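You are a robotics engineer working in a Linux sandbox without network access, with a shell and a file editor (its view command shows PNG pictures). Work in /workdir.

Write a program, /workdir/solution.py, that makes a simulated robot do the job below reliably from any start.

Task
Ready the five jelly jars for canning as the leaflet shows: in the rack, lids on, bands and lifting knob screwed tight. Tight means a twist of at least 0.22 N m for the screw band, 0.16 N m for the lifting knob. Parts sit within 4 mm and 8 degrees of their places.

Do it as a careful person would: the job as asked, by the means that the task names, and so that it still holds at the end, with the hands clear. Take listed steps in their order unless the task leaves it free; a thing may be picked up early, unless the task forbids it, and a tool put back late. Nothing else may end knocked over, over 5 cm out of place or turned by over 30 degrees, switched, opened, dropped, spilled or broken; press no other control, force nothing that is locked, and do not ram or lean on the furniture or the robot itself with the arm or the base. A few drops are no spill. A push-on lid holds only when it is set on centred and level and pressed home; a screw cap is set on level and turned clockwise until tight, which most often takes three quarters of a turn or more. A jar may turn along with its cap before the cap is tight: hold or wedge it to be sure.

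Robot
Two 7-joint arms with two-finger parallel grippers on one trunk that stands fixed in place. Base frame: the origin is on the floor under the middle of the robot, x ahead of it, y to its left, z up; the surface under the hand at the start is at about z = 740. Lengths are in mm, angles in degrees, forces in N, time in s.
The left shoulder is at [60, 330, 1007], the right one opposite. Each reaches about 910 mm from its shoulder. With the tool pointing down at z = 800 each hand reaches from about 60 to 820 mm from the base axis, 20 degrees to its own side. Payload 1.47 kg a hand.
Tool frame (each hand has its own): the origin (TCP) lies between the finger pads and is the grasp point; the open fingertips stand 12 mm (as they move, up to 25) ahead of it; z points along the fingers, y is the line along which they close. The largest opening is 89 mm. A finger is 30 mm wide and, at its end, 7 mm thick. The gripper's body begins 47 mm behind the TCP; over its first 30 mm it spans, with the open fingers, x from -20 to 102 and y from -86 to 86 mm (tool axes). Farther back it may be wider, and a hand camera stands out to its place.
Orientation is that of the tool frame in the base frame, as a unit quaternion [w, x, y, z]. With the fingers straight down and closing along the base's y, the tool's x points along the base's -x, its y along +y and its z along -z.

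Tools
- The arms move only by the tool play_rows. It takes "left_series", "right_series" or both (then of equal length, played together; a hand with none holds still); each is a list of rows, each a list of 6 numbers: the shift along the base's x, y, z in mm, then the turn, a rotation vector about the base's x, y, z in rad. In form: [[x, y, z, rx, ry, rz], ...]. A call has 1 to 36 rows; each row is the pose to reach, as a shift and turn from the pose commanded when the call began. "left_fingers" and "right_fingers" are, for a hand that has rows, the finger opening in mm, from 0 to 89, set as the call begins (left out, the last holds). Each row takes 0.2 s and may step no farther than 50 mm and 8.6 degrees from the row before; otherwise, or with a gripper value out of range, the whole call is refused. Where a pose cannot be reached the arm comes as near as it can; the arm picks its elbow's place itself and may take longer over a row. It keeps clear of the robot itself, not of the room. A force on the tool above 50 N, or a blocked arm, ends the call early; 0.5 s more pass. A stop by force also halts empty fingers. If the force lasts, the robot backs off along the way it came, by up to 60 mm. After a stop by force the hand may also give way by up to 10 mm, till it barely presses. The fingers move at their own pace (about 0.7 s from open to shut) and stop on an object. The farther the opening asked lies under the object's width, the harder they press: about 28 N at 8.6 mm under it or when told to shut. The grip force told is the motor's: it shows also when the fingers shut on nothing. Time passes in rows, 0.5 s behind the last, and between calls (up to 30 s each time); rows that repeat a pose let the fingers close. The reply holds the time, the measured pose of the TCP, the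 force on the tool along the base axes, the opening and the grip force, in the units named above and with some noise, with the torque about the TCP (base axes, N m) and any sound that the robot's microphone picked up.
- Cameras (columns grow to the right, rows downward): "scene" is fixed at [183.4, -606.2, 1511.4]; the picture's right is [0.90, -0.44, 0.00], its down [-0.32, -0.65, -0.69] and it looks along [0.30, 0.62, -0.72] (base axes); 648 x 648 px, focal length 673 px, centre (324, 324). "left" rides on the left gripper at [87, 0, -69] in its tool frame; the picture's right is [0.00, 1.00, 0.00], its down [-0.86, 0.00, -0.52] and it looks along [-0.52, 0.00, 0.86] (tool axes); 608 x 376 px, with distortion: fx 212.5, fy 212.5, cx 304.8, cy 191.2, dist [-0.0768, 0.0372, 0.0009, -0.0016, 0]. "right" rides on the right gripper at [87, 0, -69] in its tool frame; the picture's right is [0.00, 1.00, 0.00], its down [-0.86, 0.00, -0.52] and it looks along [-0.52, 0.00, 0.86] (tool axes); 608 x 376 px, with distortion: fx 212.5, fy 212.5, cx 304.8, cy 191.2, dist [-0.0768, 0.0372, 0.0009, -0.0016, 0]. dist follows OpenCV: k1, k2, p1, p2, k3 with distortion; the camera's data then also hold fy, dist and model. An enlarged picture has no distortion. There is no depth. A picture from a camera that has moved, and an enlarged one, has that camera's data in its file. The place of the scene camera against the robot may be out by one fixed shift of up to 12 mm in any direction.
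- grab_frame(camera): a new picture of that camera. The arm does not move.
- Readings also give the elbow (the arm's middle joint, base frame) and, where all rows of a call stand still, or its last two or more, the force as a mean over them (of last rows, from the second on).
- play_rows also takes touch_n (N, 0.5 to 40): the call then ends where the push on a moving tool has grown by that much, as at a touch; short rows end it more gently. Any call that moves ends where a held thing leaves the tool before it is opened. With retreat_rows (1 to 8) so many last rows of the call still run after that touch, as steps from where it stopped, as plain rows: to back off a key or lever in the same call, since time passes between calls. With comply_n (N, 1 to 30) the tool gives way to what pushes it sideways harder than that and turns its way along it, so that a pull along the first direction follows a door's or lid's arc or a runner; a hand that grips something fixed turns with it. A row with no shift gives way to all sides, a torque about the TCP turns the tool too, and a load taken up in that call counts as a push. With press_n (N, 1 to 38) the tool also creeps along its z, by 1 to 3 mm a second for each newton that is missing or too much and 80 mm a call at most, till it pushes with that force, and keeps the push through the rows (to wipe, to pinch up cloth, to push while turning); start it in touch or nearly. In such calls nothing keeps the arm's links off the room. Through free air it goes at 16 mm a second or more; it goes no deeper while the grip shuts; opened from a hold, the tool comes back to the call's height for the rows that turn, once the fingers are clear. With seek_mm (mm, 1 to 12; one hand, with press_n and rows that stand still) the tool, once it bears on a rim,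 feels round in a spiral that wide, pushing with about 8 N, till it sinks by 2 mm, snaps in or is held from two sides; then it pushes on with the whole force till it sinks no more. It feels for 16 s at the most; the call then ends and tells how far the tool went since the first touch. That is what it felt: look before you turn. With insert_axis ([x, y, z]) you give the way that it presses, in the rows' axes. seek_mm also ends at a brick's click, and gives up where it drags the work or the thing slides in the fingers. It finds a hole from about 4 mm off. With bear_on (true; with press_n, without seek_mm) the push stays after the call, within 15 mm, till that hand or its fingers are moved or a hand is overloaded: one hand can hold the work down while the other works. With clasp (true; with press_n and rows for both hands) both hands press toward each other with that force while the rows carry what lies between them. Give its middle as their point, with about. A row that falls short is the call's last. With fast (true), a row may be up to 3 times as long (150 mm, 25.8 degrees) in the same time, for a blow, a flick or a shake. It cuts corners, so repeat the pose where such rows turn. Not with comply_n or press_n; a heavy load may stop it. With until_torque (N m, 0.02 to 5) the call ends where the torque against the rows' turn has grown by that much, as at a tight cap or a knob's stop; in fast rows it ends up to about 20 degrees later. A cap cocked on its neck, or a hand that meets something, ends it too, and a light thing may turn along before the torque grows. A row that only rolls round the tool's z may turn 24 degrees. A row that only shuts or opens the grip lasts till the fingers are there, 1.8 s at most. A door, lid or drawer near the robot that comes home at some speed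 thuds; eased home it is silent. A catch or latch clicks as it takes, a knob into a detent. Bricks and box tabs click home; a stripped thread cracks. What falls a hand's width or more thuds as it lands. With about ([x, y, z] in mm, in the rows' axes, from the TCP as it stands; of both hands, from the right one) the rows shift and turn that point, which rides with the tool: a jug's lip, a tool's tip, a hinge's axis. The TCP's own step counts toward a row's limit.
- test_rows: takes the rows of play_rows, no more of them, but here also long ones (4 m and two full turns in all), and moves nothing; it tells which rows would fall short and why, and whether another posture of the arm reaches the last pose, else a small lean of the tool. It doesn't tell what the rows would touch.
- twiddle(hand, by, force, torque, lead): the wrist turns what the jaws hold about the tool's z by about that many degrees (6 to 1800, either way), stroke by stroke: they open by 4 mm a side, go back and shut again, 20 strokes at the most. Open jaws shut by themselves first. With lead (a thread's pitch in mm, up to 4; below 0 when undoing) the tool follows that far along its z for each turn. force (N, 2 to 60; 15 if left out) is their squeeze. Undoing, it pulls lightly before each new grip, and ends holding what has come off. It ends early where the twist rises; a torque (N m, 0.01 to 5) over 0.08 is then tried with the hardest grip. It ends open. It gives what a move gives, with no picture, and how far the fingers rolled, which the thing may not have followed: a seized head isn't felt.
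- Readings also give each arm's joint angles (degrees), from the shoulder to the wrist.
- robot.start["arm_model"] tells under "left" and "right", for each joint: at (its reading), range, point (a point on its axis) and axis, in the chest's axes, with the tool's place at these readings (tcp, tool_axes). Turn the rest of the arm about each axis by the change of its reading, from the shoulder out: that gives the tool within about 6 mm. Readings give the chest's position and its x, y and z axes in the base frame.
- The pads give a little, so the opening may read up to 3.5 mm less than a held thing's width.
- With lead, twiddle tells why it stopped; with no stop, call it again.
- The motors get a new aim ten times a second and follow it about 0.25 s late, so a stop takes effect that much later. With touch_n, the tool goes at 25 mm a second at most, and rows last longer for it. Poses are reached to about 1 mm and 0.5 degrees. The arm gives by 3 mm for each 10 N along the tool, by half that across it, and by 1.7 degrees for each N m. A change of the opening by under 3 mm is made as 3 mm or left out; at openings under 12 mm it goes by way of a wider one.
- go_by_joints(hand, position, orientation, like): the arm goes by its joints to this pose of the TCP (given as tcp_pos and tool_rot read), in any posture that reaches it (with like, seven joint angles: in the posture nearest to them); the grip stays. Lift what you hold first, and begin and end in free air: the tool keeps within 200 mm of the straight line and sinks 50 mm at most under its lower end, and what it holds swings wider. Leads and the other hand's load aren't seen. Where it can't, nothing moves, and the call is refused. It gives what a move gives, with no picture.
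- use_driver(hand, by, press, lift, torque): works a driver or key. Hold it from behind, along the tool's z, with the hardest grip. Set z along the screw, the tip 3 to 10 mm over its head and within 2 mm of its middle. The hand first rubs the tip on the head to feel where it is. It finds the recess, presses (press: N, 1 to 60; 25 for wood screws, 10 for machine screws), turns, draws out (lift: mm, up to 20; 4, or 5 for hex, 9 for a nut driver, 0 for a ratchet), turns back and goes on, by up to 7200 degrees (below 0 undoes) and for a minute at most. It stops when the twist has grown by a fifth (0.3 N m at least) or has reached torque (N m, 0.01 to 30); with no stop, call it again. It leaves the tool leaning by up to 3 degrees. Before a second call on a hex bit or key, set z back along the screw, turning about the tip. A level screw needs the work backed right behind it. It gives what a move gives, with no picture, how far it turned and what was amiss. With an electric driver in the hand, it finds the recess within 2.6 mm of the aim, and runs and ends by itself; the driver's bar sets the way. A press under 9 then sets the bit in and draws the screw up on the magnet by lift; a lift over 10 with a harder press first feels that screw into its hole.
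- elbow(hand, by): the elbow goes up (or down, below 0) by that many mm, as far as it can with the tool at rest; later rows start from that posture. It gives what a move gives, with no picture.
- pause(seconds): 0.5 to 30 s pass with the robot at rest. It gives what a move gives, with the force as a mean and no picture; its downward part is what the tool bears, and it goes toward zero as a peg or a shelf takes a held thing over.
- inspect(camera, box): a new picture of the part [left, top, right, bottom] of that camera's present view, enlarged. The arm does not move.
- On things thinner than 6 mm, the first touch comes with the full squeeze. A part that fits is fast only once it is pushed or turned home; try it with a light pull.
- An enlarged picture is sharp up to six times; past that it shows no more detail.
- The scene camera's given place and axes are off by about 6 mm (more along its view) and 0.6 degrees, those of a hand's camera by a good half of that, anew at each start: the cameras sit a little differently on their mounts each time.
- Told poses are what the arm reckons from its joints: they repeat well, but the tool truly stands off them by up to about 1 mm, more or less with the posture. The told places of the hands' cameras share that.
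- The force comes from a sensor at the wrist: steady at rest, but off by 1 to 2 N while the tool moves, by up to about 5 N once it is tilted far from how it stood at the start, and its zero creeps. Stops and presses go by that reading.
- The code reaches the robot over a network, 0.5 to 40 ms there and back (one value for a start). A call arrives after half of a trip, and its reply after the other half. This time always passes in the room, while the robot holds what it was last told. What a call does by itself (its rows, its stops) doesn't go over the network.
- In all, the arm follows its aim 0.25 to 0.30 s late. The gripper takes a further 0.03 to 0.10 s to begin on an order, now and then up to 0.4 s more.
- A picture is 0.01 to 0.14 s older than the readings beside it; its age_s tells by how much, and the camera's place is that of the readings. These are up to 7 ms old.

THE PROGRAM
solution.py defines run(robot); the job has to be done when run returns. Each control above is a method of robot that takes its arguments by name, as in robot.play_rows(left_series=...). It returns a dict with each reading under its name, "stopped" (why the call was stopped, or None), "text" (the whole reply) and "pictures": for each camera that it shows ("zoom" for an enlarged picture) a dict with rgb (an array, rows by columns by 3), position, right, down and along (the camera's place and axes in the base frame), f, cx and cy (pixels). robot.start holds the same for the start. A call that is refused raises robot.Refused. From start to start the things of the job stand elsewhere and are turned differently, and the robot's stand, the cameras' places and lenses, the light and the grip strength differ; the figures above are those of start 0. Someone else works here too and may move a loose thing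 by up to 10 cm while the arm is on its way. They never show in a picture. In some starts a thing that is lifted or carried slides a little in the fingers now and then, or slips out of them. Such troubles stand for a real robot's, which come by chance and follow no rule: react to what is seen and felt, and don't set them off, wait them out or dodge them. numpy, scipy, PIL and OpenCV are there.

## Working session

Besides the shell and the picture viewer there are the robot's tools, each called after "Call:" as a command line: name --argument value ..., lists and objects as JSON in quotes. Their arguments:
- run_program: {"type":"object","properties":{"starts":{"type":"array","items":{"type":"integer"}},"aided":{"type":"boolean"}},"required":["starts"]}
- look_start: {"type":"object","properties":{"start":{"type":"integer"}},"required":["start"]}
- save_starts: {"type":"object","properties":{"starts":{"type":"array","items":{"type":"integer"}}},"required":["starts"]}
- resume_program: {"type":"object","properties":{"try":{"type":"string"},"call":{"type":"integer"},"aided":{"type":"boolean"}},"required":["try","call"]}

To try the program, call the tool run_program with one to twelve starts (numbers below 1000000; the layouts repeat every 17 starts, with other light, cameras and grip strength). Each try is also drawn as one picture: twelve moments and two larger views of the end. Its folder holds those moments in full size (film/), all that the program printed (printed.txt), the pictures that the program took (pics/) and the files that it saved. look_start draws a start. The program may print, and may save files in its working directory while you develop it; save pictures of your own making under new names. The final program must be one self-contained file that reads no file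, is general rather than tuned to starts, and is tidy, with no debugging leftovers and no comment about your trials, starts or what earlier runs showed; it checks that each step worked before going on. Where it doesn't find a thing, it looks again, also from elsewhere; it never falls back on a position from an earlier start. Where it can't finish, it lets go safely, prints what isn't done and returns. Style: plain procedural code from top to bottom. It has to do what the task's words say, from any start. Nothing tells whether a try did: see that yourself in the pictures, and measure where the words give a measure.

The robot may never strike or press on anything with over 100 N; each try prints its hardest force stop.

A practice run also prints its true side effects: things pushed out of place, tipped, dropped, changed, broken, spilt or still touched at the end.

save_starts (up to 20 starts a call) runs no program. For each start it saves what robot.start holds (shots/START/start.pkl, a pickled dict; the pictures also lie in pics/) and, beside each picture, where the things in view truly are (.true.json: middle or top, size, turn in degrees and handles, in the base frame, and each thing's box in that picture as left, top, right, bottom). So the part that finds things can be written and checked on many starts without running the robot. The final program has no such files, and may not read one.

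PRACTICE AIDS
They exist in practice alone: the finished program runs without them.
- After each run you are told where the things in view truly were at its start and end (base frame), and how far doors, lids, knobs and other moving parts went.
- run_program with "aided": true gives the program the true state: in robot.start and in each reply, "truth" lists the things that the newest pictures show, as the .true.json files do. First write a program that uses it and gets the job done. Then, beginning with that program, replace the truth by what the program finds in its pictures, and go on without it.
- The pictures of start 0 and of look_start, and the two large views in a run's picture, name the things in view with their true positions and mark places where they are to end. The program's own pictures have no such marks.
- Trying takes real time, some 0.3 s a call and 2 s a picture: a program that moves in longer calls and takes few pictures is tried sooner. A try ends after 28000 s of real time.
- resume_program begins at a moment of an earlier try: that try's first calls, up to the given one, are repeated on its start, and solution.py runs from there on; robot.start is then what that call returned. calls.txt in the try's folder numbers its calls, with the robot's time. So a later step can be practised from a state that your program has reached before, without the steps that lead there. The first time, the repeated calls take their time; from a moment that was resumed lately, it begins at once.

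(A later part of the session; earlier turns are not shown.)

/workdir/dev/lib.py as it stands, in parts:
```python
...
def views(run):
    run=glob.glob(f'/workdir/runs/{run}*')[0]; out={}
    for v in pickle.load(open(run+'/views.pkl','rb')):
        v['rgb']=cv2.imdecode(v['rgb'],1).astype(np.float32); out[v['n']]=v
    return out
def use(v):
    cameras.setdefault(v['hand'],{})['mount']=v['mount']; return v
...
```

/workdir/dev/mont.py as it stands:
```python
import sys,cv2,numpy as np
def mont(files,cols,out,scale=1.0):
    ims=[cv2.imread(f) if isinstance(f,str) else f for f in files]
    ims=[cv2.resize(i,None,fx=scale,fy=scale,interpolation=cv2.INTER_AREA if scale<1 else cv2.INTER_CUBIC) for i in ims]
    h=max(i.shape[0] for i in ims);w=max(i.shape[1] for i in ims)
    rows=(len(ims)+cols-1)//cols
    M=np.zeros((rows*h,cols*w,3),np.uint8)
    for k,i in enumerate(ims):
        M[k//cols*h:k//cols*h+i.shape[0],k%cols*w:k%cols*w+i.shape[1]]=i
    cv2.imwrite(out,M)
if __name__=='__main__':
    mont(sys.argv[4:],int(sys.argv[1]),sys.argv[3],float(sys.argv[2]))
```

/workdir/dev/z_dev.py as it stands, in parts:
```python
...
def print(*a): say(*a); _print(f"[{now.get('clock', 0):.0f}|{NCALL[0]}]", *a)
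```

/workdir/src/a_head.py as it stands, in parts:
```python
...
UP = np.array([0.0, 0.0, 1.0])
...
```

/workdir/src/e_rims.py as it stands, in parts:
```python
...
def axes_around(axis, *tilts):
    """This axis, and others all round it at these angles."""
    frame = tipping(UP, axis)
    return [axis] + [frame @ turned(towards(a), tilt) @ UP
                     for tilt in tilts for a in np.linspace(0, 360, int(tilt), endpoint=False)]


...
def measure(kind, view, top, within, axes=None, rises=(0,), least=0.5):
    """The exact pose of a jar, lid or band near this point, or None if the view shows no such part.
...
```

View /workdir/tmp/m.png

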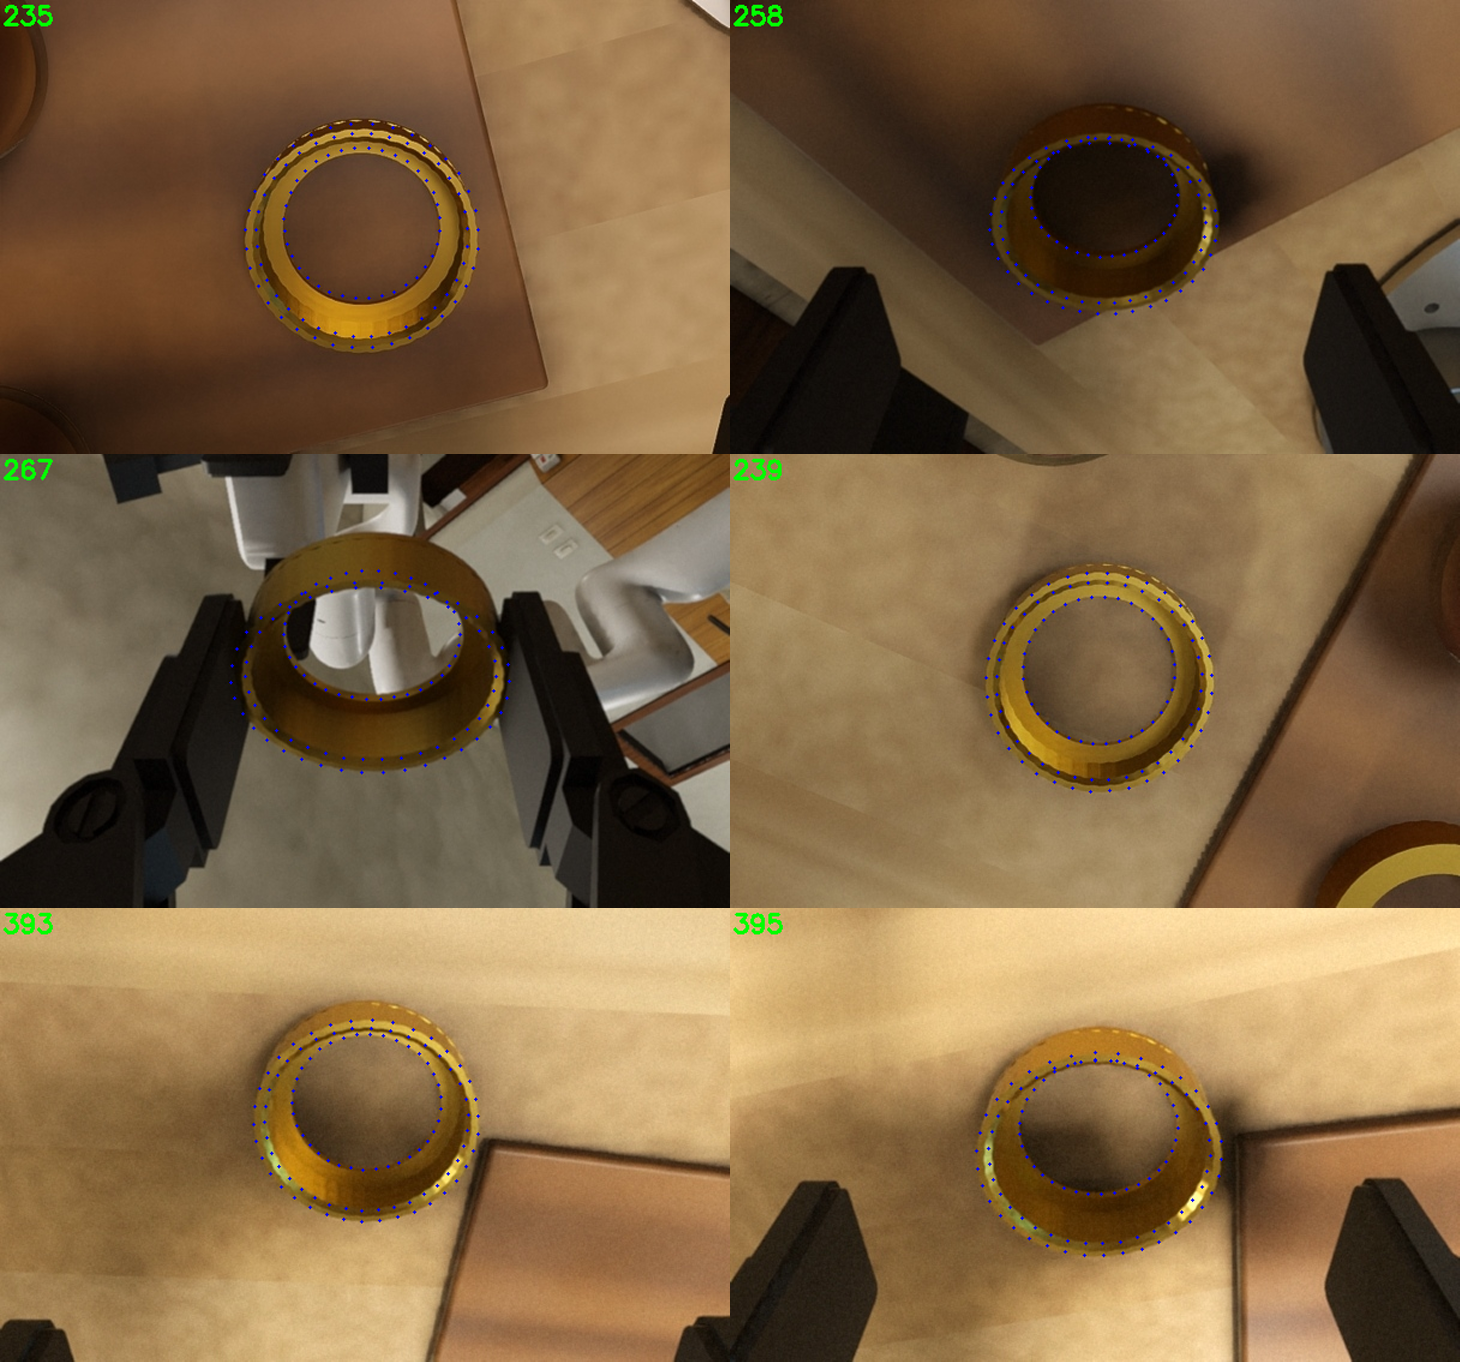

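```bash
cd /workdir; for k in jar lid band; do echo -n "$k in hand: "; cat runs/031_start*/log.txt | grep -B1 "held moved" | grep "   $k " | grep -o "\(free\|level\) q[0-9.]*" | sort | uniq -c | sort -k3 | head -6 | awk '{printf "%s%s x%s  ",$2,$3,$1}'; echo; done
cat > tmp/t.py <<'E'
import sys; sys.path.insert(0,'dev')
from lib import *
import lib,time
Q=[]; tr=lib.trace_rims
def t2(*a): r=tr(*a); Q.append(r[0]); return r
lib.trace_rims=t2
def q(shape,v,top):
    Q.clear(); top=np.array(top,float); r=lib.measure(shape,use(v),top,18,axes_around(UP,7,13),740+np.array((14,18,22))-top[2],0); return round(max(Q),2),round(r[0][2])
A=views('033_start4'); B=views('033_start23'); C=views('031_start47')
for v in (A[235],B[239],C[393]): print('up',q('upturned band',v,v['P']),q('band',v,v['P']))
for run in ('031_start34','031_start39','031_start41','031_start44','031_start50'):
    V=views(run); out=[]; t0=time.time()
    for k,v in V.items():
        if v['P'] is not None and v['P'][2]==762 and not v['held']: out.append(q('upturned band',v,v['P']))
    print(run,out,round(time.time()-t0))
E
python tmp/t.py
```

```text
jar in hand: freeq0.78 x2  freeq0.81 x2  freeq0.82 x1  freeq0.83 x1  freeq0.84 x1  freeq0.85 x4  
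lid in hand: levelq0.53 x1  levelq0.58 x1  levelq0.59 x1  levelq0.61 x1  levelq0.62 x1  levelq0.63 x1  
band in hand: freeq0.72 x1  freeq0.80 x1  freeq0.81 x2  freeq0.82 x1  freeq0.84 x1  freeq0.85 x1  
up (0.8, 763) (0.66, 751)
up (0.75, 757) (0.81, 743)
up (0.72, 756) (0.69, 745)
031_start34 [(0.45, 763), (0.5, 764), (0.45, 768), (0.51, 767), (0.42, 765)] 4
031_start39 [(0.39, 763), (0.4, 767), (0.42, 766), (0.42, 767), (0.41, 757), (0.37, 763)] 5
031_start41 [(0.47, 767), (0.43, 761), (0.41, 761), (0.53, 763), (0.56, 762)] 4
031_start44 [(0.4, 764), (0.46, 759), (0.44, 770), (0.38, 757), (0.41, 761)] 4
031_start50 [(0.45, 758), (0.54, 760), (0.54, 758), (0.53, 758), (0.49, 759)] 4
```

```bash
cd /workdir; wc -l src/*.py; cat src/i_find.py
```

```text
   88 src/a_head.py
   76 src/b_cam.py
   82 src/c_rack.py
   86 src/d_spot.py
  127 src/e_rims.py
   70 src/f_knob.py
  202 src/g_move.py
  163 src/h_plan.py
  155 src/i_find.py
  195 src/j_carry.py
  101 src/k_right.py
  219 src/l_screw.py
   79 src/y_run.py
 1643 total


# ---------------------------------------------------------------- finding things

def survey(robot, aside=0.0):
    """Pictures of the whole table, taken by both hands side by side."""
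    park_both(robot)
    views = []
    for x, y, lean in ((400, 460, 12), (520, 460, 22), (650, 460, 28), (650, 170, 40), (520, 170, 22), (400, 170, 12)):
        goals = {hand: np.array([x, y * side + aside, world["table"] + 245]) for hand, side in SIDE.items()}
        play(robot, {hand: route(hand, [(goal, attitude(0, lean))]) for hand, goal in goals.items()}, 89)
        views += [look(robot, hand) for hand in SIDE]
    return views


def note_rack(rack):
    world["rack"] = np.r_[rack[:3], nearest_angle(rack[3], world["rack"][3], 72)]


def sight_rack(robot, hand):
    """Finds the rack from where the hand is; gives the view and its holes, or None."""
    middle = rack_point(PLATE)
    view = look(robot, hand, middle, 135)
    match = match_holes(view, middle)
    if match is None:
        middle = spot_rack([look(robot, hand)], middle, (180, 180))
        if middle is None:
            return None
        view = look(robot, hand, middle, 135)
        match = match_holes(view, middle)
    if match is None:
        return None
    note_rack(match[2])
    return view, match


def find_rack(robot, hand):
    """Measures where the rack stands, looking from several sides if need be."""
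    slant = 10 if held else 31
    for turn, lean, height in ((0, 15, 200), (-50, 10, 260), (50, 10, 260), (0, 30, 300)):
        rotation = attitude(outward(hand, rack_point(0)) + turn, lean)
        travel(robot, hand, *viewpoint(hand, rack_point(PLATE), rotation, height, slant))
        if sight_rack(robot, hand):
            return
    raise Trouble("the rack can't be seen")


def calibrate(robot, hand):
    """Finds out how the camera sits on this hand, from the rack's holes seen from five sides."""
    take_turn(robot, hand)
    for _ in range(4):
        sightings = []
        for turn, lean, aside in ((-125, 0, 0), (-60, 10, 80), (0, 30, 0), (60, 10, -80), (125, 0, 0)):
            rotation = attitude(outward(hand, rack_point(0)) + turn, lean)
            travel(robot, hand, *viewpoint(hand, rack_point(PLATE) + aside * rotation[:, 1], rotation, 175))
            sightings.append(sight_rack(robot, hand))
        sightings = [sighting for sighting in sightings if sighting]
        if len(sightings) >= 4:
            mount, rack, misfit = fit_mount(sightings)
            if misfit < 0.5:
                cameras[hand]["mount"] = mount
                note_rack(rack)
                return
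        find_rack(robot, hand)
    raise Trouble(f"the {hand} camera can't be calibrated")


def take_stock(kind, views, middle, half):
    """Adds the parts of this kind that the views show, laid out or fallen, as far as some are missing."""
    least, heights = {"jar": (0.2, (69, 45)), "lid": (0.3, (24, 6)), "band": (0.25, (19, 12)),
                      "knob": (0.3, (27, 17))}[kind]
    for height in heights:
        if len(known(kind)) == wanted(kind):
            return
        for score, top in spot(kind, views, middle, half, height):
            tried = [rotation for place, rotation in vain_looks if apart(place, top) < 25]
            new = all(apart(top, middle_of(part)) > 30 for part in loose) and apart(top, rack_point(0)) > PLATE_RADIUS
            if new and score > least and len(tried) < 3 and len(known(kind)) < wanted(kind):
                note_part(kind, at_height(top, world["table"] + LAID_OUT[kind]), avoid=tried)


def search_table(robot, kind):
    """Looks over the table again if a part of this kind is missing."""
    for aside in (70, -70, 0):
        if len(known(kind)) < wanted(kind):
            take_stock(kind, survey(robot, aside), TABLE_MIDDLE, TABLE_HALF)
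        if known(kind):
            return
    raise Trouble(f"no {kind} is found")


# The ways that a round part may lie: its shape from above, the tilts to try, and the heights of its top.
LIES = {"jar": [("jar", (7, 13), (71, 75, 79))],
        "lid": [("upturned lid", (8, 16), (6, 12)), ("lid", (), (26,)), ("lid", (8, 16), (6, 12, 26))],
        "band": [("band", (7, 13), (14, 18, 22)), ("upturned band", (7, 13), (14, 18, 22))]}


def locate_round(robot, hand, part):
    """The pose of a jar, lid or band near where it was last seen, or None; notes which way up it lies."""
    kind, top = part["kind"], part["top"]
    view = look(robot, hand, top, 55)
    if part["exact"]:
        if kind == "lid" and level(part) and not lies_flat(kind, top):
            return measure(kind, view, top, 6)
        return measure(part["shape"], view, top, 6, [part["axis"]], (0, -4, 4))
    for shape, tilts, heights in LIES[kind]:
        rises = world["table"] + np.array(heights) - top[2]
        if found := measure(shape, view, top, 18, tilts and axes_around(UP, *tilts), rises, SURE[shape]):
            part["shape"] = shape
            return found
    if kind == "jar":
        middle = at_height(middle_of(part), world["table"] + 31)
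        travel(robot, hand, *viewpoint(hand, middle, attitude(outward(hand, middle), 25), 190, 25))
        return measure_toppled(look(robot, hand, middle, 90), middle)
    return None


def locate_knob(robot, hand, part):
    """The pose of the knob near where it was last seen, from three sides, or None."""
    middle = part["top"] - (16 if part["exact"] else 22) * part["axis"]
    if part["exact"]:
        return measure_knob(part["views"] + [look(robot, hand, middle, 50)], middle)
    part["views"] = []
    height = max(140, middle[2] - world["table"] + 80)
    for turn, lean in ((-75, 0), (0, 20), (75, 0)):
        travel(robot, hand, *viewpoint(hand, middle, attitude(outward(hand, middle) + turn, lean), height), fingers=89)
        part["views"].append(look(robot, hand, middle, 50))
    return measure_knob(part["views"], middle)


def examine(robot, hand, part):
    """Measures a loose part. If it has gone, looks for it round about."""
    rotation = pose(hand)[1]
    found = (locate_knob if part["kind"] == "knob" else locate_round)(robot, hand, part)
    if found:
        about_level = angle_between(found[1], UP) < (7 if part["kind"] == "knob" else 3)
        part.update(top=found[0], axis=UP if about_level else found[1], exact=True)
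        return True
    forget(part)
    middle, views = middle_of(part), []
    vain_looks.append((middle, rotation))
    for turn in (-30, 30):
        travel(robot, hand, *viewpoint(hand, middle, attitude(outward(hand, middle) + turn, 20), 230, 20))
        views.append(look(robot, hand))
    take_stock(part["kind"], views, middle, (170, 170))
    return False


def look_over(robot, part):
    """Measures a loose part with the hand on its side; tells whether it is there."""
    hand = "left" if part["top"][1] > 0 else "right"
    take_turn(robot, hand)
    rotation = attitude(outward(hand, part["top"]) + 35 * (len(part["avoid"]) % 3 - 1), 15)
    travel(robot, hand, *viewpoint(hand, part["top"], rotation, safe_height()), fingers=89)
    return examine(robot, hand, part)
```

```bash
cd /workdir; cat src/j_carry.py
```

```text
# ---------------------------------------------------------------- picking and placing

def gripped(hand, kind):
    """Whether the fingers have closed on something as wide as this kind of part."""
    return abs(now[hand + "_finger_gap"] - SIZE[kind][0] + 1) < 3.5


def holding(hand):
    return bool(held) and now[hand + "_finger_gap"] > GRIP[held["kind"]][2] + 2.5


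def check_grip(hand):
    if not holding(hand):
        raise Trouble(f"the {held['kind']} has slipped out")


def note_held(hand, top, axis):
    """Notes how a part with this pose sits in the fingers, which centre it between them."""
    position, rotation = pose(hand)
    held.update(top=(top - position) @ rotation * [1, 0, 1], axis=unit(axis @ rotation * [1, 0, 1]))


def hover(robot, hand, part, lean):
    """Measures a part from a hand's width above it."""
    _, position, rotation = pick_stance(hand, part, lean)
    travel(robot, hand, position + 80 * UP, rotation, fingers=89)
    examine(robot, hand, part)


def close_in(robot, hand, part, position, way_out):
    """Feels its way to the grip point and closes the fingers on the part."""
    kind, rotation = part["kind"], pose(hand)[1]
    if lies_flat(kind, part["top"]):
        if not feel(robot, hand, position - 12 * way_out, step=2, force=3):
            raise Trouble(f"the fingers did not come down beside the {kind}")
        set_fingers(robot, hand, GRIP[kind][2], press_n=3)
        part["top"] = part["top"] + pose(hand)[0] - position
    else:
        if feel(robot, hand, position, step=4, force=5):
            if np.linalg.norm(pose(hand)[0] - position) > 4:
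                raise Trouble(f"the fingers met something beside the {kind}")
            move(robot, hand, (pose(hand)[0] + 3 * way_out, rotation))
        set_fingers(robot, hand, GRIP[kind][2])
    if not gripped(hand, kind):
        raise Trouble(f"the fingers missed the {kind}")


def pick(robot, hand, part, lean):
    """Takes a measured part and lifts it, unless a last look shows that it has been moved."""
    kind = part["kind"]
    _, position, rotation = pick_stance(hand, part, lean)
    part["avoid"].append(rotation)
    before, way_out = part["top"], part["axis"] if part["axis"][2] > 0.9 else UP
    height = GRIP[kind][1] + (14 if part["axis"][2] > 0.9 else 28)
    above = position + (height + 8) * way_out
    if apart(pose(hand)[0], position) < 40:
        move(robot, hand, (above + 30 * UP, rotation), (above, rotation), fingers=89)
    else:
        travel(robot, hand, above, rotation, fingers=89)
    if not (kind == "jar" and toppled(part)):  # a toppled jar can be measured only from high above
        if not examine(robot, hand, part) or np.linalg.norm(part["top"] - before) > 10:
            return False
    position = position + part["top"] - before
    move(robot, hand, (position + height * way_out, rotation), fingers=opening_for(kind))
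    part["exact"] = False
    close_in(robot, hand, part, position, way_out)
    forget(part)
    held.update(kind=kind, part=part, home=(part["top"], part["axis"], rotation))
    note_held(hand, part["top"], part["axis"])
    if kind == "lid" and not lies_flat(kind, part["top"]) and cup_under(part) is None:
        stands.append(part["top"] - SIZE[kind][1] * UP)
    move(robot, hand, (pose(hand)[0] + 20 * UP, rotation), step=10)
    return True


def see_held(robot, hand):
    """Measures how the part sits in the fingers, where it may have slid or swivelled."""
    check_grip(hand)
    shape, (position, rotation) = held["part"]["shape"], pose(hand)
    top, axis = position + rotation @ held["top"], rotation @ held["axis"]
    view = look(robot, hand, top, 45)
    axes = [turned(rotation[:, 1], tilt) @ axis for tilt in (0, -6, 6, -12, 12, -18, 18)]
    rises = range(-28, 5, 4) if shape == "jar" else range(-9, 4, 3)
    found = shape == "lid" and measure(shape, view, top, 12) or measure(shape, view, top, 12, axes, rises)
    if found:
        held.update(top=(found[0] - position) @ rotation, axis=found[1] @ rotation)


def carrying(top, rotation, axis=UP):
    """The tool pose, turned much like this, that holds the part with this top and axis."""
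    rotation = tipping(rotation @ held["axis"], axis) @ rotation
    return top - rotation @ held["top"], rotation


def find_place(robot, hand, cup, lean):
    """Where the held part's top is to go, seen from close by, and the tool's turn for putting it there."""
    kind, layer = held["kind"], filled[cup]
    for turn in (0, 30, -30):
        place = rack_point(PLACED[kind], cup)
        rotation = stance(hand, kind, place, UP, lean, obstacles(None, cup))[2]
        if rotation is None:
            raise Trouble("the cup is out of reach")
        if layer == 0:
            travel(robot, hand, *viewpoint(hand, rack_point(PLATE), rotation, safe_height(kind), 10))
            if sight_rack(robot, hand) and apart(rack_point(0, cup), place) < 10:
                return rack_point(PLACED[kind], cup), rotation
        else:
            below = rack_point(PLACED[LAYERS[layer - 1]], cup)
            travel(robot, hand, *viewpoint(hand, below, turned(UP, turn) @ rotation, safe_height(kind), 19))
            if found := measure(LAYERS[layer - 1], look(robot, hand, below, 50), below, 6):
                return at_height(found[0], place[2]), rotation
        check_grip(hand)
        find_rack(robot, hand)
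    raise Trouble(f"the place for the {kind} can't be seen")


def let_go(robot, hand):
    set_fingers(robot, hand, opening_for(held["kind"]))
    held.clear()
    position, rotation = pose(hand)
    move(robot, hand, (position + 35 * UP, rotation), step=12)


def set_down(robot, hand, top, axis, rotation):
    """Lowers the held part till it rests with about this top and axis, where it counts as loose again."""
    travel(robot, hand, *carrying(top + 30 * UP, rotation, axis))
    feel(robot, hand, carrying(top - 14 * UP, rotation, axis)[0])
    check_grip(hand)
    loose.append({**held["part"], "top": top, "axis": axis, "exact": False})
    let_go(robot, hand)


def check_cup(robot, hand, cup, layer, place, rotation):
    """Notes whether a cup holds this layer at this place. A part that sits badly counts as loose again."""
    kind = LAYERS[layer]
    filled[cup], askew = layer, []
    for turn in (0, 40):
        travel(robot, hand, *viewpoint(hand, place, turned(UP, turn) @ rotation, safe_height(), 36), fingers=89)
        view = look(robot, hand, place, 55)
        for search in ((5,), (15, axes_around(UP, 7, 14), (0, 5, 10, 22), SURE[kind])):
            found = measure(kind, view, place, *search)
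            if found and np.linalg.norm((found[0] - place) * [1, 1, 0.7]) < 2.5 and angle_between(found[1], UP) < 5:
                filled[cup] = layer + 1
                return
        askew.append(found)
    if all(askew) and np.linalg.norm(askew[0][0] - askew[1][0]) < 4:
        note_part(kind, *askew[0], exact=True)


def put(robot, hand, cup, lean):
    """Sets the held part in its cup, or on what is in it."""
    kind = held["kind"]
    gap, leeway = {"jar": (28.0, 3.5), "lid": (11.0, 7.0), "band": (14.0, 4.0)}[kind]
    for _ in range(3):
        place, rotation = find_place(robot, hand, cup, lean)
        see_held(robot, hand)
        travel(robot, hand, *carrying(place + (gap + 12) * UP, rotation))
        see_held(robot, hand)
        for _ in range(2):
            move(robot, hand, carrying(place + gap * UP, rotation))
        seat = carrying(place, rotation)[0]
        feel(robot, hand, seat - 4 * UP, step=2.5 if kind == "jar" else 1.5, force=5)
        check_grip(hand)
        if pose(hand)[0][2] < seat[2] + leeway:
            let_go(robot, hand)
            return check_cup(robot, hand, cup, filled[cup], place, rotation)
    raise Trouble(f"the {kind} does not go into its place")


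def review_rack(robot, hand, layer):
    """Sees anew where the rack stands and which of its cups hold this layer."""
    take_turn(robot, hand)
    find_rack(robot, hand)
    loose[:] = [part for part in loose if cup_under(part) is None]
    for cup in range(5):
        place = rack_point(PLACED[LAYERS[layer]], cup)
        check_cup(robot, hand, cup, layer, place, attitude(outward(hand, place), 15))


def recover(robot):
    """After a mishap: sets a held part back where it was, lets go, and takes the hands away."""
    first = world["hand"]
    if holding(first):
        with contextlib.suppress(Trouble):
            set_down(robot, first, *held["home"])
    if holding(first):
        feel(robot, first, at_height(pose(first)[0], world["table"]), step=4)
    held.clear()
    for hand in (first, other(first)):
        if now[hand + "_finger_gap"] < 62:
            set_fingers(robot, hand, 68)
        with contextlib.suppress(Trouble):
            park(robot, hand)
```

```bash
cd /workdir; cat src/a_head.py src/b_cam.py src/c_rack.py src/d_spot.py
```

```text
"""Readies five jelly jars for canning: jars into the rack, lids on, bands and knob screwed tight.

Lengths are in mm and angles in degrees, in the robot's base frame. A part's pose is the middle of
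its top face and its upward axis.
"""
import contextlib
import functools
import itertools

import cv2
import numpy as np
from scipy import ndimage
from scipy.optimize import least_squares, linear_sum_assignment
from scipy.spatial.transform import Rotation

SIDE = {"left": 1, "right": -1}
UP = np.array([0.0, 0.0, 1.0])

TABLE_MIDDLE, TABLE_HALF = (620.0, 40.0), (340.0, 680.0)  # the part of the room that is searched

# The rack, with heights above the table.
PLATE, CUP_TOP, POST_TOP = 6.0, 28.0, 119.0
PLATE_RADIUS, CUP_CIRCLE = 108.0, 73.0
HOLE_RINGS = [(16.58, 10), (33.28, 15), (54.08, 25), (72.86, 30), (91.62, 40)]
HOLES = np.concatenate([-r * np.exp(2j * np.pi * np.arange(n) / n) for r, n in HOLE_RINGS])

# The parts: width and height, and how high their tops stand above the table when they are
# laid out on a board or peg, when they are set in their places, and when they are screwed home.
SIZE = {"jar": (55.0, 72.0), "lid": (50.0, 5.0), "band": (58.0, 15.0), "knob": (40.0, 35.5)}
LAID_OUT = {"jar": 79.0, "lid": 26.0, "band": 22.0, "knob": 42.5}
PLACED = {"jar": 78.0, "lid": 80.0, "band": 88.0, "knob": 149.5}
SCREWED = {"band": 83.0, "knob": 140.5}
LAYERS = ["jar", "lid", "band"]

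now = {}          # the newest readings
cameras = {}      # per hand: its camera, and how that sits on it
world = {"table": 740.0, "hand": "left", "knob on": False}
loose = []        # the parts that still lie about
held = {}         # the part in the fingers, with its pose in the tool frame
stands = []       # the tops of the pegs that lids were taken from
vain_looks = []   # the places where a close look found no part, each with the tool's turn
filled = [0] * 5  # per cup: how many of the layers it holds
tight = set()     # the cups whose bands are tight, and "knob" once that is


class Trouble(Exception):
    """A step did not work."""


# ---------------------------------------------------------------- geometry

def turned(axis, degrees):
    return Rotation.from_rotvec(np.radians(degrees) * np.asarray(axis, float)).as_matrix()


def unit(vector):
    return np.asarray(vector, float) / np.linalg.norm(vector)


def towards(degrees):
    return np.array([np.cos(np.radians(degrees)), np.sin(np.radians(degrees)), 0.0])


def bearing(vector):
    return float(np.degrees(np.arctan2(vector[1], vector[0])))


def apart(a, b):
    """The level distance between two points."""
    return float(np.hypot(a[0] - b[0], a[1] - b[1]))


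def at_height(point, z):
    return np.array([point[0], point[1], z], float)


def angle_between(a, b):
    return float(np.degrees(np.arccos(np.clip(np.dot(a, b), -1, 1))))


def nearest_angle(angle, to, period=360):
    return (angle - to + period / 2) % period - period / 2 + to


def tipping(a, b):
    """The shortest turn that takes direction a to direction b."""
    normal = np.cross(a, b)
    return turned(normal / (np.linalg.norm(normal) + 1e-12), angle_between(a, b))


# ---------------------------------------------------------------- cameras

def camera_pose(view, mount=None):
    shift, twist = cameras[view["hand"]]["mount"] if mount is None else mount
    return view["tcp"] + view["tool"] @ shift, view["axes"] @ Rotation.from_rotvec(twist).as_matrix()


def project(view, points, mount=None):
    origin, axes = camera_pose(view, mount)
    local = (points - origin) @ axes
    return view["middle"] + view["f"] * local[..., :2] / np.maximum(local[..., 2:], 1.0)


def sample(image, pixels):
    pixels = pixels.astype(np.float32)
    return cv2.remap(image, pixels[..., 0], pixels[..., 1], cv2.INTER_LINEAR, borderMode=cv2.BORDER_REPLICATE)


def visible(view, points):
    """Which points lie in the picture and are not hidden by the hand that carries the camera."""
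    pixels = project(view, points)
    height, width = view["rgb"].shape[:2]
    seen = ((pixels > 1) & (pixels < [width - 2, height - 2])).all(-1)
    eye = cameras[view["hand"]]["mount"][0]
    ray = (points - view["tcp"]) @ view["tool"] - eye
    tip = finger_reach(view["gap"]) + 2
    for face in (16.0, 0.0, -16.0):
        share = (face - eye[0]) / np.minimum(ray[..., 0], -1e-6)
        y, z = np.abs(eye[1] + share * ray[..., 1]), eye[2] + share * ray[..., 2]
        inner = view["gap"] / 2 - 1.5
        finger = (z < tip) & (y > inner) & (y < inner + 20 + 0.6 * (tip - z))
        seen &= ~((share < 1) & (finger | (z < -42)))
    return seen


def finger_reach(gap):
    """How far the fingertips stand ahead of the TCP at this opening."""
    return float(np.interp(gap, [0, 20, 40, 50, 58, 66, 75, 89], [24.1, 25, 24.1, 22.8, 21.3, 19.6, 17.1, 12.2]))


def level_grid(middle, half, step):
    xs, ys = (middle[k] + np.arange(-half[k], half[k] + step / 2, step) for k in (0, 1))
    return np.stack(np.broadcast_arrays(xs[:, None], ys[None, :], float(middle[2])), -1)


def offsets(radius, step):
    """A square of complex offsets that holds a circle of this radius."""
    line = np.arange(-np.ceil(radius / step), np.ceil(radius / step) + 1) * step
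    return line[:, None] + 1j * line[None, :]


def spread(image, kernel):
    return cv2.filter2D(image.astype(np.float32), -1, kernel.astype(np.float32), borderType=cv2.BORDER_CONSTANT)


def mean_over(image, inner, outer, step):
    distance = np.abs(offsets(outer, step))
    kernel = (distance >= inner) & (distance <= outer)
    return spread(image, kernel / kernel.sum())


def edge_field(flat, seen):
    """Edge directions as doubled angles, of length near 1 on clear edges, whichever side is brighter."""
    logs = cv2.GaussianBlur(np.log(flat + 25), (0, 0), 0.7)
    slope = (np.gradient(logs, axis=0) + 1j * np.gradient(logs, axis=1))
    return (slope ** 2).sum(-1) / ((np.abs(slope) ** 2).sum(-1) + 0.05 ** 2) * seen


def roundness(field, radius, step):
    """For each place, how well the edges form a circle of this radius about it (1 at best)."""
    offset = offsets(radius + 2 * step, step)
    weight = np.exp(-0.5 * ((np.abs(offset) - radius) / (0.6 * step)) ** 2)
    kernel = weight / weight.sum() * np.exp(2j * np.angle(offset))
    return spread(field.real, kernel.real) + spread(field.imag, kernel.imag)


# ---------------------------------------------------------------- seeing the rack

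def rack_point(height, cup=None):
    """The point at this height above the table on the rack's axis, or on that of one of its cups."""
    x, y, _, angle = world["rack"]
    middle = np.array([x, y, world["table"] + height])
    return middle if cup is None else middle + CUP_CIRCLE * towards(angle + 72 * cup)


def hole_points(rack):
    x, y, z, angle = rack
    places = x + 1j * y + HOLES * np.exp(1j * np.radians(angle))
    return np.stack([places.real, places.imag, np.full(len(places), z)], -1)


def spot_rack(views, middle, half):
    """The rough middle of the rack: a grey disc with a round edge. None if no view shows one."""
    step = 3.0
    grid = level_grid(at_height(middle, world["table"] + PLATE), half, step)
    maps = []
    for view in views:
        flat, seen = sample(view["rgb"], project(view, grid)), visible(view, grid)
        rim = ndimage.maximum_filter(roundness(edge_field(flat, seen), PLATE_RADIUS, step), 3)
        grey = (flat[..., 2] + 5 > 0.72 * (flat[..., 0] + 5)) & seen
        maps.append(np.maximum(rim, 0) * mean_over(grey, 0, 100, step))
    score = ndimage.gaussian_filter(np.sum(maps, 0), 1)
    return grid[np.unravel_index(score.argmax(), score.shape)] if score.max() > 0.1 else None


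def match_holes(view, middle):
    """Pairs the dark dots near this point with the plate's holes: pixels, hole numbers and rack pose."""
    step, z = 0.5, world["table"] + PLATE
    grid = level_grid(at_height(middle, z), (120, 120), step)
    grey = cv2.GaussianBlur(sample(view["rgb"], project(view, grid)).mean(-1), (0, 0), 1.0)
    dark = cv2.morphologyEx(grey, cv2.MORPH_BLACKHAT, cv2.getStructuringElement(cv2.MORPH_ELLIPSE, (19, 19)))
    dark = dark / (grey + dark + 5) * visible(view, grid)
    labels, _ = ndimage.label((dark > 0.1) & (dark > 0.5 * ndimage.maximum_filter(dark, 11)))
    dots = []
    for number, box in enumerate(ndimage.find_objects(labels), 1):
        blob = labels[box] == number
        if 8 <= min(blob.shape) and max(blob.shape) <= 14 and blob.mean() > 0.66 and np.ptp(blob.shape) <= 2:
            row, column = ndimage.center_of_mass(blob * dark[box])
            dots.append(grid[box[0].start, box[1].start] + step * np.array([row, column, 0]))
    if len(dots) < 15:
        return None
    dots = np.array(dots)
    places = dots[:, 0] + 1j * dots[:, 1]
    centres = middle[0] + 1j * middle[1] + offsets(16, 1.0).ravel()
    radii = np.array([radius for radius, _ in HOLE_RINGS])
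    distances = np.abs(places[None] - centres[:, None])[..., None]
    votes = {scale: np.exp(-0.5 * ((distances - scale * radii) ** 2).min(-1)).sum(1)
             for scale in np.arange(0.95, 1.051, 0.0125)}
    scale = max(votes, key=lambda s: votes[s].max())
    centre = centres[votes[scale].argmax()]
    spins = scale * np.exp(1j * np.radians(np.arange(-36, 36, 0.5)))
    misses = np.abs(places[None, :, None] - centre - spins[:, None, None] * HOLES).min(-1)
    spin = spins[np.exp(-0.25 * misses ** 2).sum(1).argmax()]
    for limit in (2.5, 2.0, 1.5):
        misses = np.abs(places[:, None] - centre - spin * HOLES)
        good = misses.min(1) < limit
        if good.sum() < max(15, 0.6 * len(dots)):
            return None
        numbers = misses.argmin(1)[good]
        spin, centre = np.polyfit(HOLES[numbers], places[good], 1)
    return project(view, dots[good]), numbers, np.array([centre.real, centre.imag, z, np.degrees(np.angle(spin))])


def fit_mount(sightings):
    """Fits a camera's mount and the rack's pose to the holes seen from several sides."""
    shift, twist = cameras[sightings[0][0]["hand"]]["mount"]
    first = sightings[0][1][2]
    fifths = [round((first[3] - match[2][3]) / 72) for _, match in sightings]

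    def misses(q):
        return np.concatenate([
            project(view, hole_points(q[6:] - [0, 0, 0, 72 * fifth])[numbers], (q[:3], q[3:6])) - pixels
            for (view, (pixels, numbers, _)), fifth in zip(sightings, fifths)]).ravel()

    fit = least_squares(misses, np.r_[shift, twist, first], loss="soft_l1", f_scale=0.5, x_scale="jac")
    return (fit.x[:3], fit.x[3:6]), fit.x[6:], float(np.sqrt(np.mean(fit.fun ** 2)))


# ---------------------------------------------------------------- spotting loose parts

def ramp(value, low, high):
    return np.clip((value - low) / (high - low), 0, 1)


def colours(flat):
    """How much each pixel looks like jelly, gold, bare metal, something without colour, or wood (0 to 1)."""
    red, green, blue = np.moveaxis(flat + 4, -1, 0)
    jelly = ramp(red / green, 1.15, 1.5) * ramp(blue / green, 0.85, 1.0)
    gold = ramp(blue / green, 0.62, 0.48) * ramp(green / red, 0.55, 0.65)
    metal = ramp(blue / red, 0.68, 0.8) * ramp(green / red, 0.8, 0.88) * ramp(green, 45, 75)
    plain = ramp((blue + 15) / (red + 15), 0.62, 0.78) * ramp((green + 15) / (red + 15), 0.65, 0.8)
    wood = ramp(blue / red, 0.8, 0.7) * ramp(red, 40, 70) * (1 - jelly) * (1 - gold)
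    return {"jelly": jelly, "gold": gold, "metal": metal, "plain": plain, "wood": wood}


def likeness(kind, flat, seen, step):
    """For each place in a levelled picture, how much it looks like the top of such a part."""
    colour, field = colours(flat), edge_field(flat, seen)

    def circle(radius):
        return ndimage.maximum_filter(np.maximum(roundness(field, radius, step), 0), 3)

    if kind == "jar":
        return mean_over(colour["jelly"], 0, 18, step) * (0.2 + circle(21) + circle(25)) / 1.4
    if kind == "lid":
        return mean_over(colour["metal"], 0, 21, step) * mean_over(1 - colour["metal"], 29, 35, step) * circle(25)
    if kind == "band":
        glare = ramp(flat[..., 1], 200, 240)
        ring = mean_over(np.maximum(colour["gold"], glare), 21, 28, step)
        hole = 1 - mean_over(np.maximum(colour["jelly"], glare), 0, 15, step)
        return ring * hole * (circle(29) + circle(20)) / 1.6
    red = mean_over(flat[..., 0], 0, 5, step)
    around = np.sort([np.roll(red, np.round(30 / step * towards(a)[:2]).astype(int), (0, 1))
                      for a in range(0, 360, 45)], 0)
    darker = ramp(mean_over(flat[..., 0], 0, 16, step) / (around[2] + 1), 0.9, 0.6)
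    return mean_over(colour["plain"], 0, 16, step) * darker * ramp(mean_over(colour["wood"], 24, 34, step), 0.4, 0.7)


def spot(kind, views, middle, half, height):
    """Rough places at this height where the views agree on such a part, best first, as (score, top) pairs."""
    step = 2.0
    grid = level_grid(at_height(middle, world["table"] + height), half, step)
    total, weights = 0.0, 0.15
    for view in views:
        seen = visible(view, grid)
        ray = grid - camera_pose(view)[0]
        weight = ramp(mean_over(seen, 0, 30, step), 0.7, 1.0) * ray[..., 2] ** 2 / (ray ** 2).sum(-1)
        score = likeness(kind, sample(view["rgb"], project(view, grid)), seen, step)
        total, weights = total + weight * ndimage.maximum_filter(score, 3), weights + weight
    score = ndimage.gaussian_filter(total / weights, 1.5)
    peaks = (score == ndimage.maximum_filter(score, 35)) & (score > 0.05)
    return sorted(zip(score[peaks], grid[peaks]), key=lambda peak: -peak[0])


def spot_leaflet(views):
    """The foot line of the leaflet behind the rack, as x over y; far away where there is no leaflet."""
    grid = level_grid(rack_point(0) + [330, 0, 0], (210, 330), 6.0)
    pallor, count = 0.0, 1e-3
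    for view in views:
        flat, seen = sample(view["rgb"], project(view, grid)), visible(view, grid)
        pallor, count = pallor + seen * (flat[..., 2] + 4) / (flat[..., 0] + 4), count + seen
    pallor = ndimage.median_filter(pallor / count, 5)
    sheet = ndimage.binary_opening(pallor > 1.2 * np.median(pallor[:6]), np.ones((8, 16)))
    foot = np.where(sheet.any(0), grid[sheet.argmax(0), 0, 0], 5000.0)
    return grid[0, :, 1], ndimage.minimum_filter1d(foot, 9)


def spot_bare_places(views):
    """Places around the rack that show only wood, and no edge of the table, of a board or of any thing."""
    step = 4.0
    grid = level_grid(rack_point(3), (160, 560), step)
    slopes = []
    for view in views:
        flat = sample(view["rgb"], project(view, grid))
        logs = cv2.GaussianBlur(np.log(flat + 25), (0, 0), 0.8)
        slope = np.hypot(*np.gradient(logs, axis=(0, 1))).max(-1) + (colours(flat)["plain"] > 0.9)
        hidden = ~ndimage.binary_erosion(visible(view, grid), iterations=3)
        slopes.append(np.ma.array(ndimage.maximum_filter(slope, 3), mask=hidden))
    rough = np.ma.median(np.ma.stack(slopes), 0).filled(1.0)
    rough = ndimage.maximum_filter(rough, footprint=np.abs(offsets(32, step)) <= 32, mode="constant", cval=1.0)
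    rough, places = rough[::5, ::5].ravel(), grid[::5, ::5].reshape(-1, 3)
    return places[rough < max(0.065, np.percentile(rough, 4))]
```

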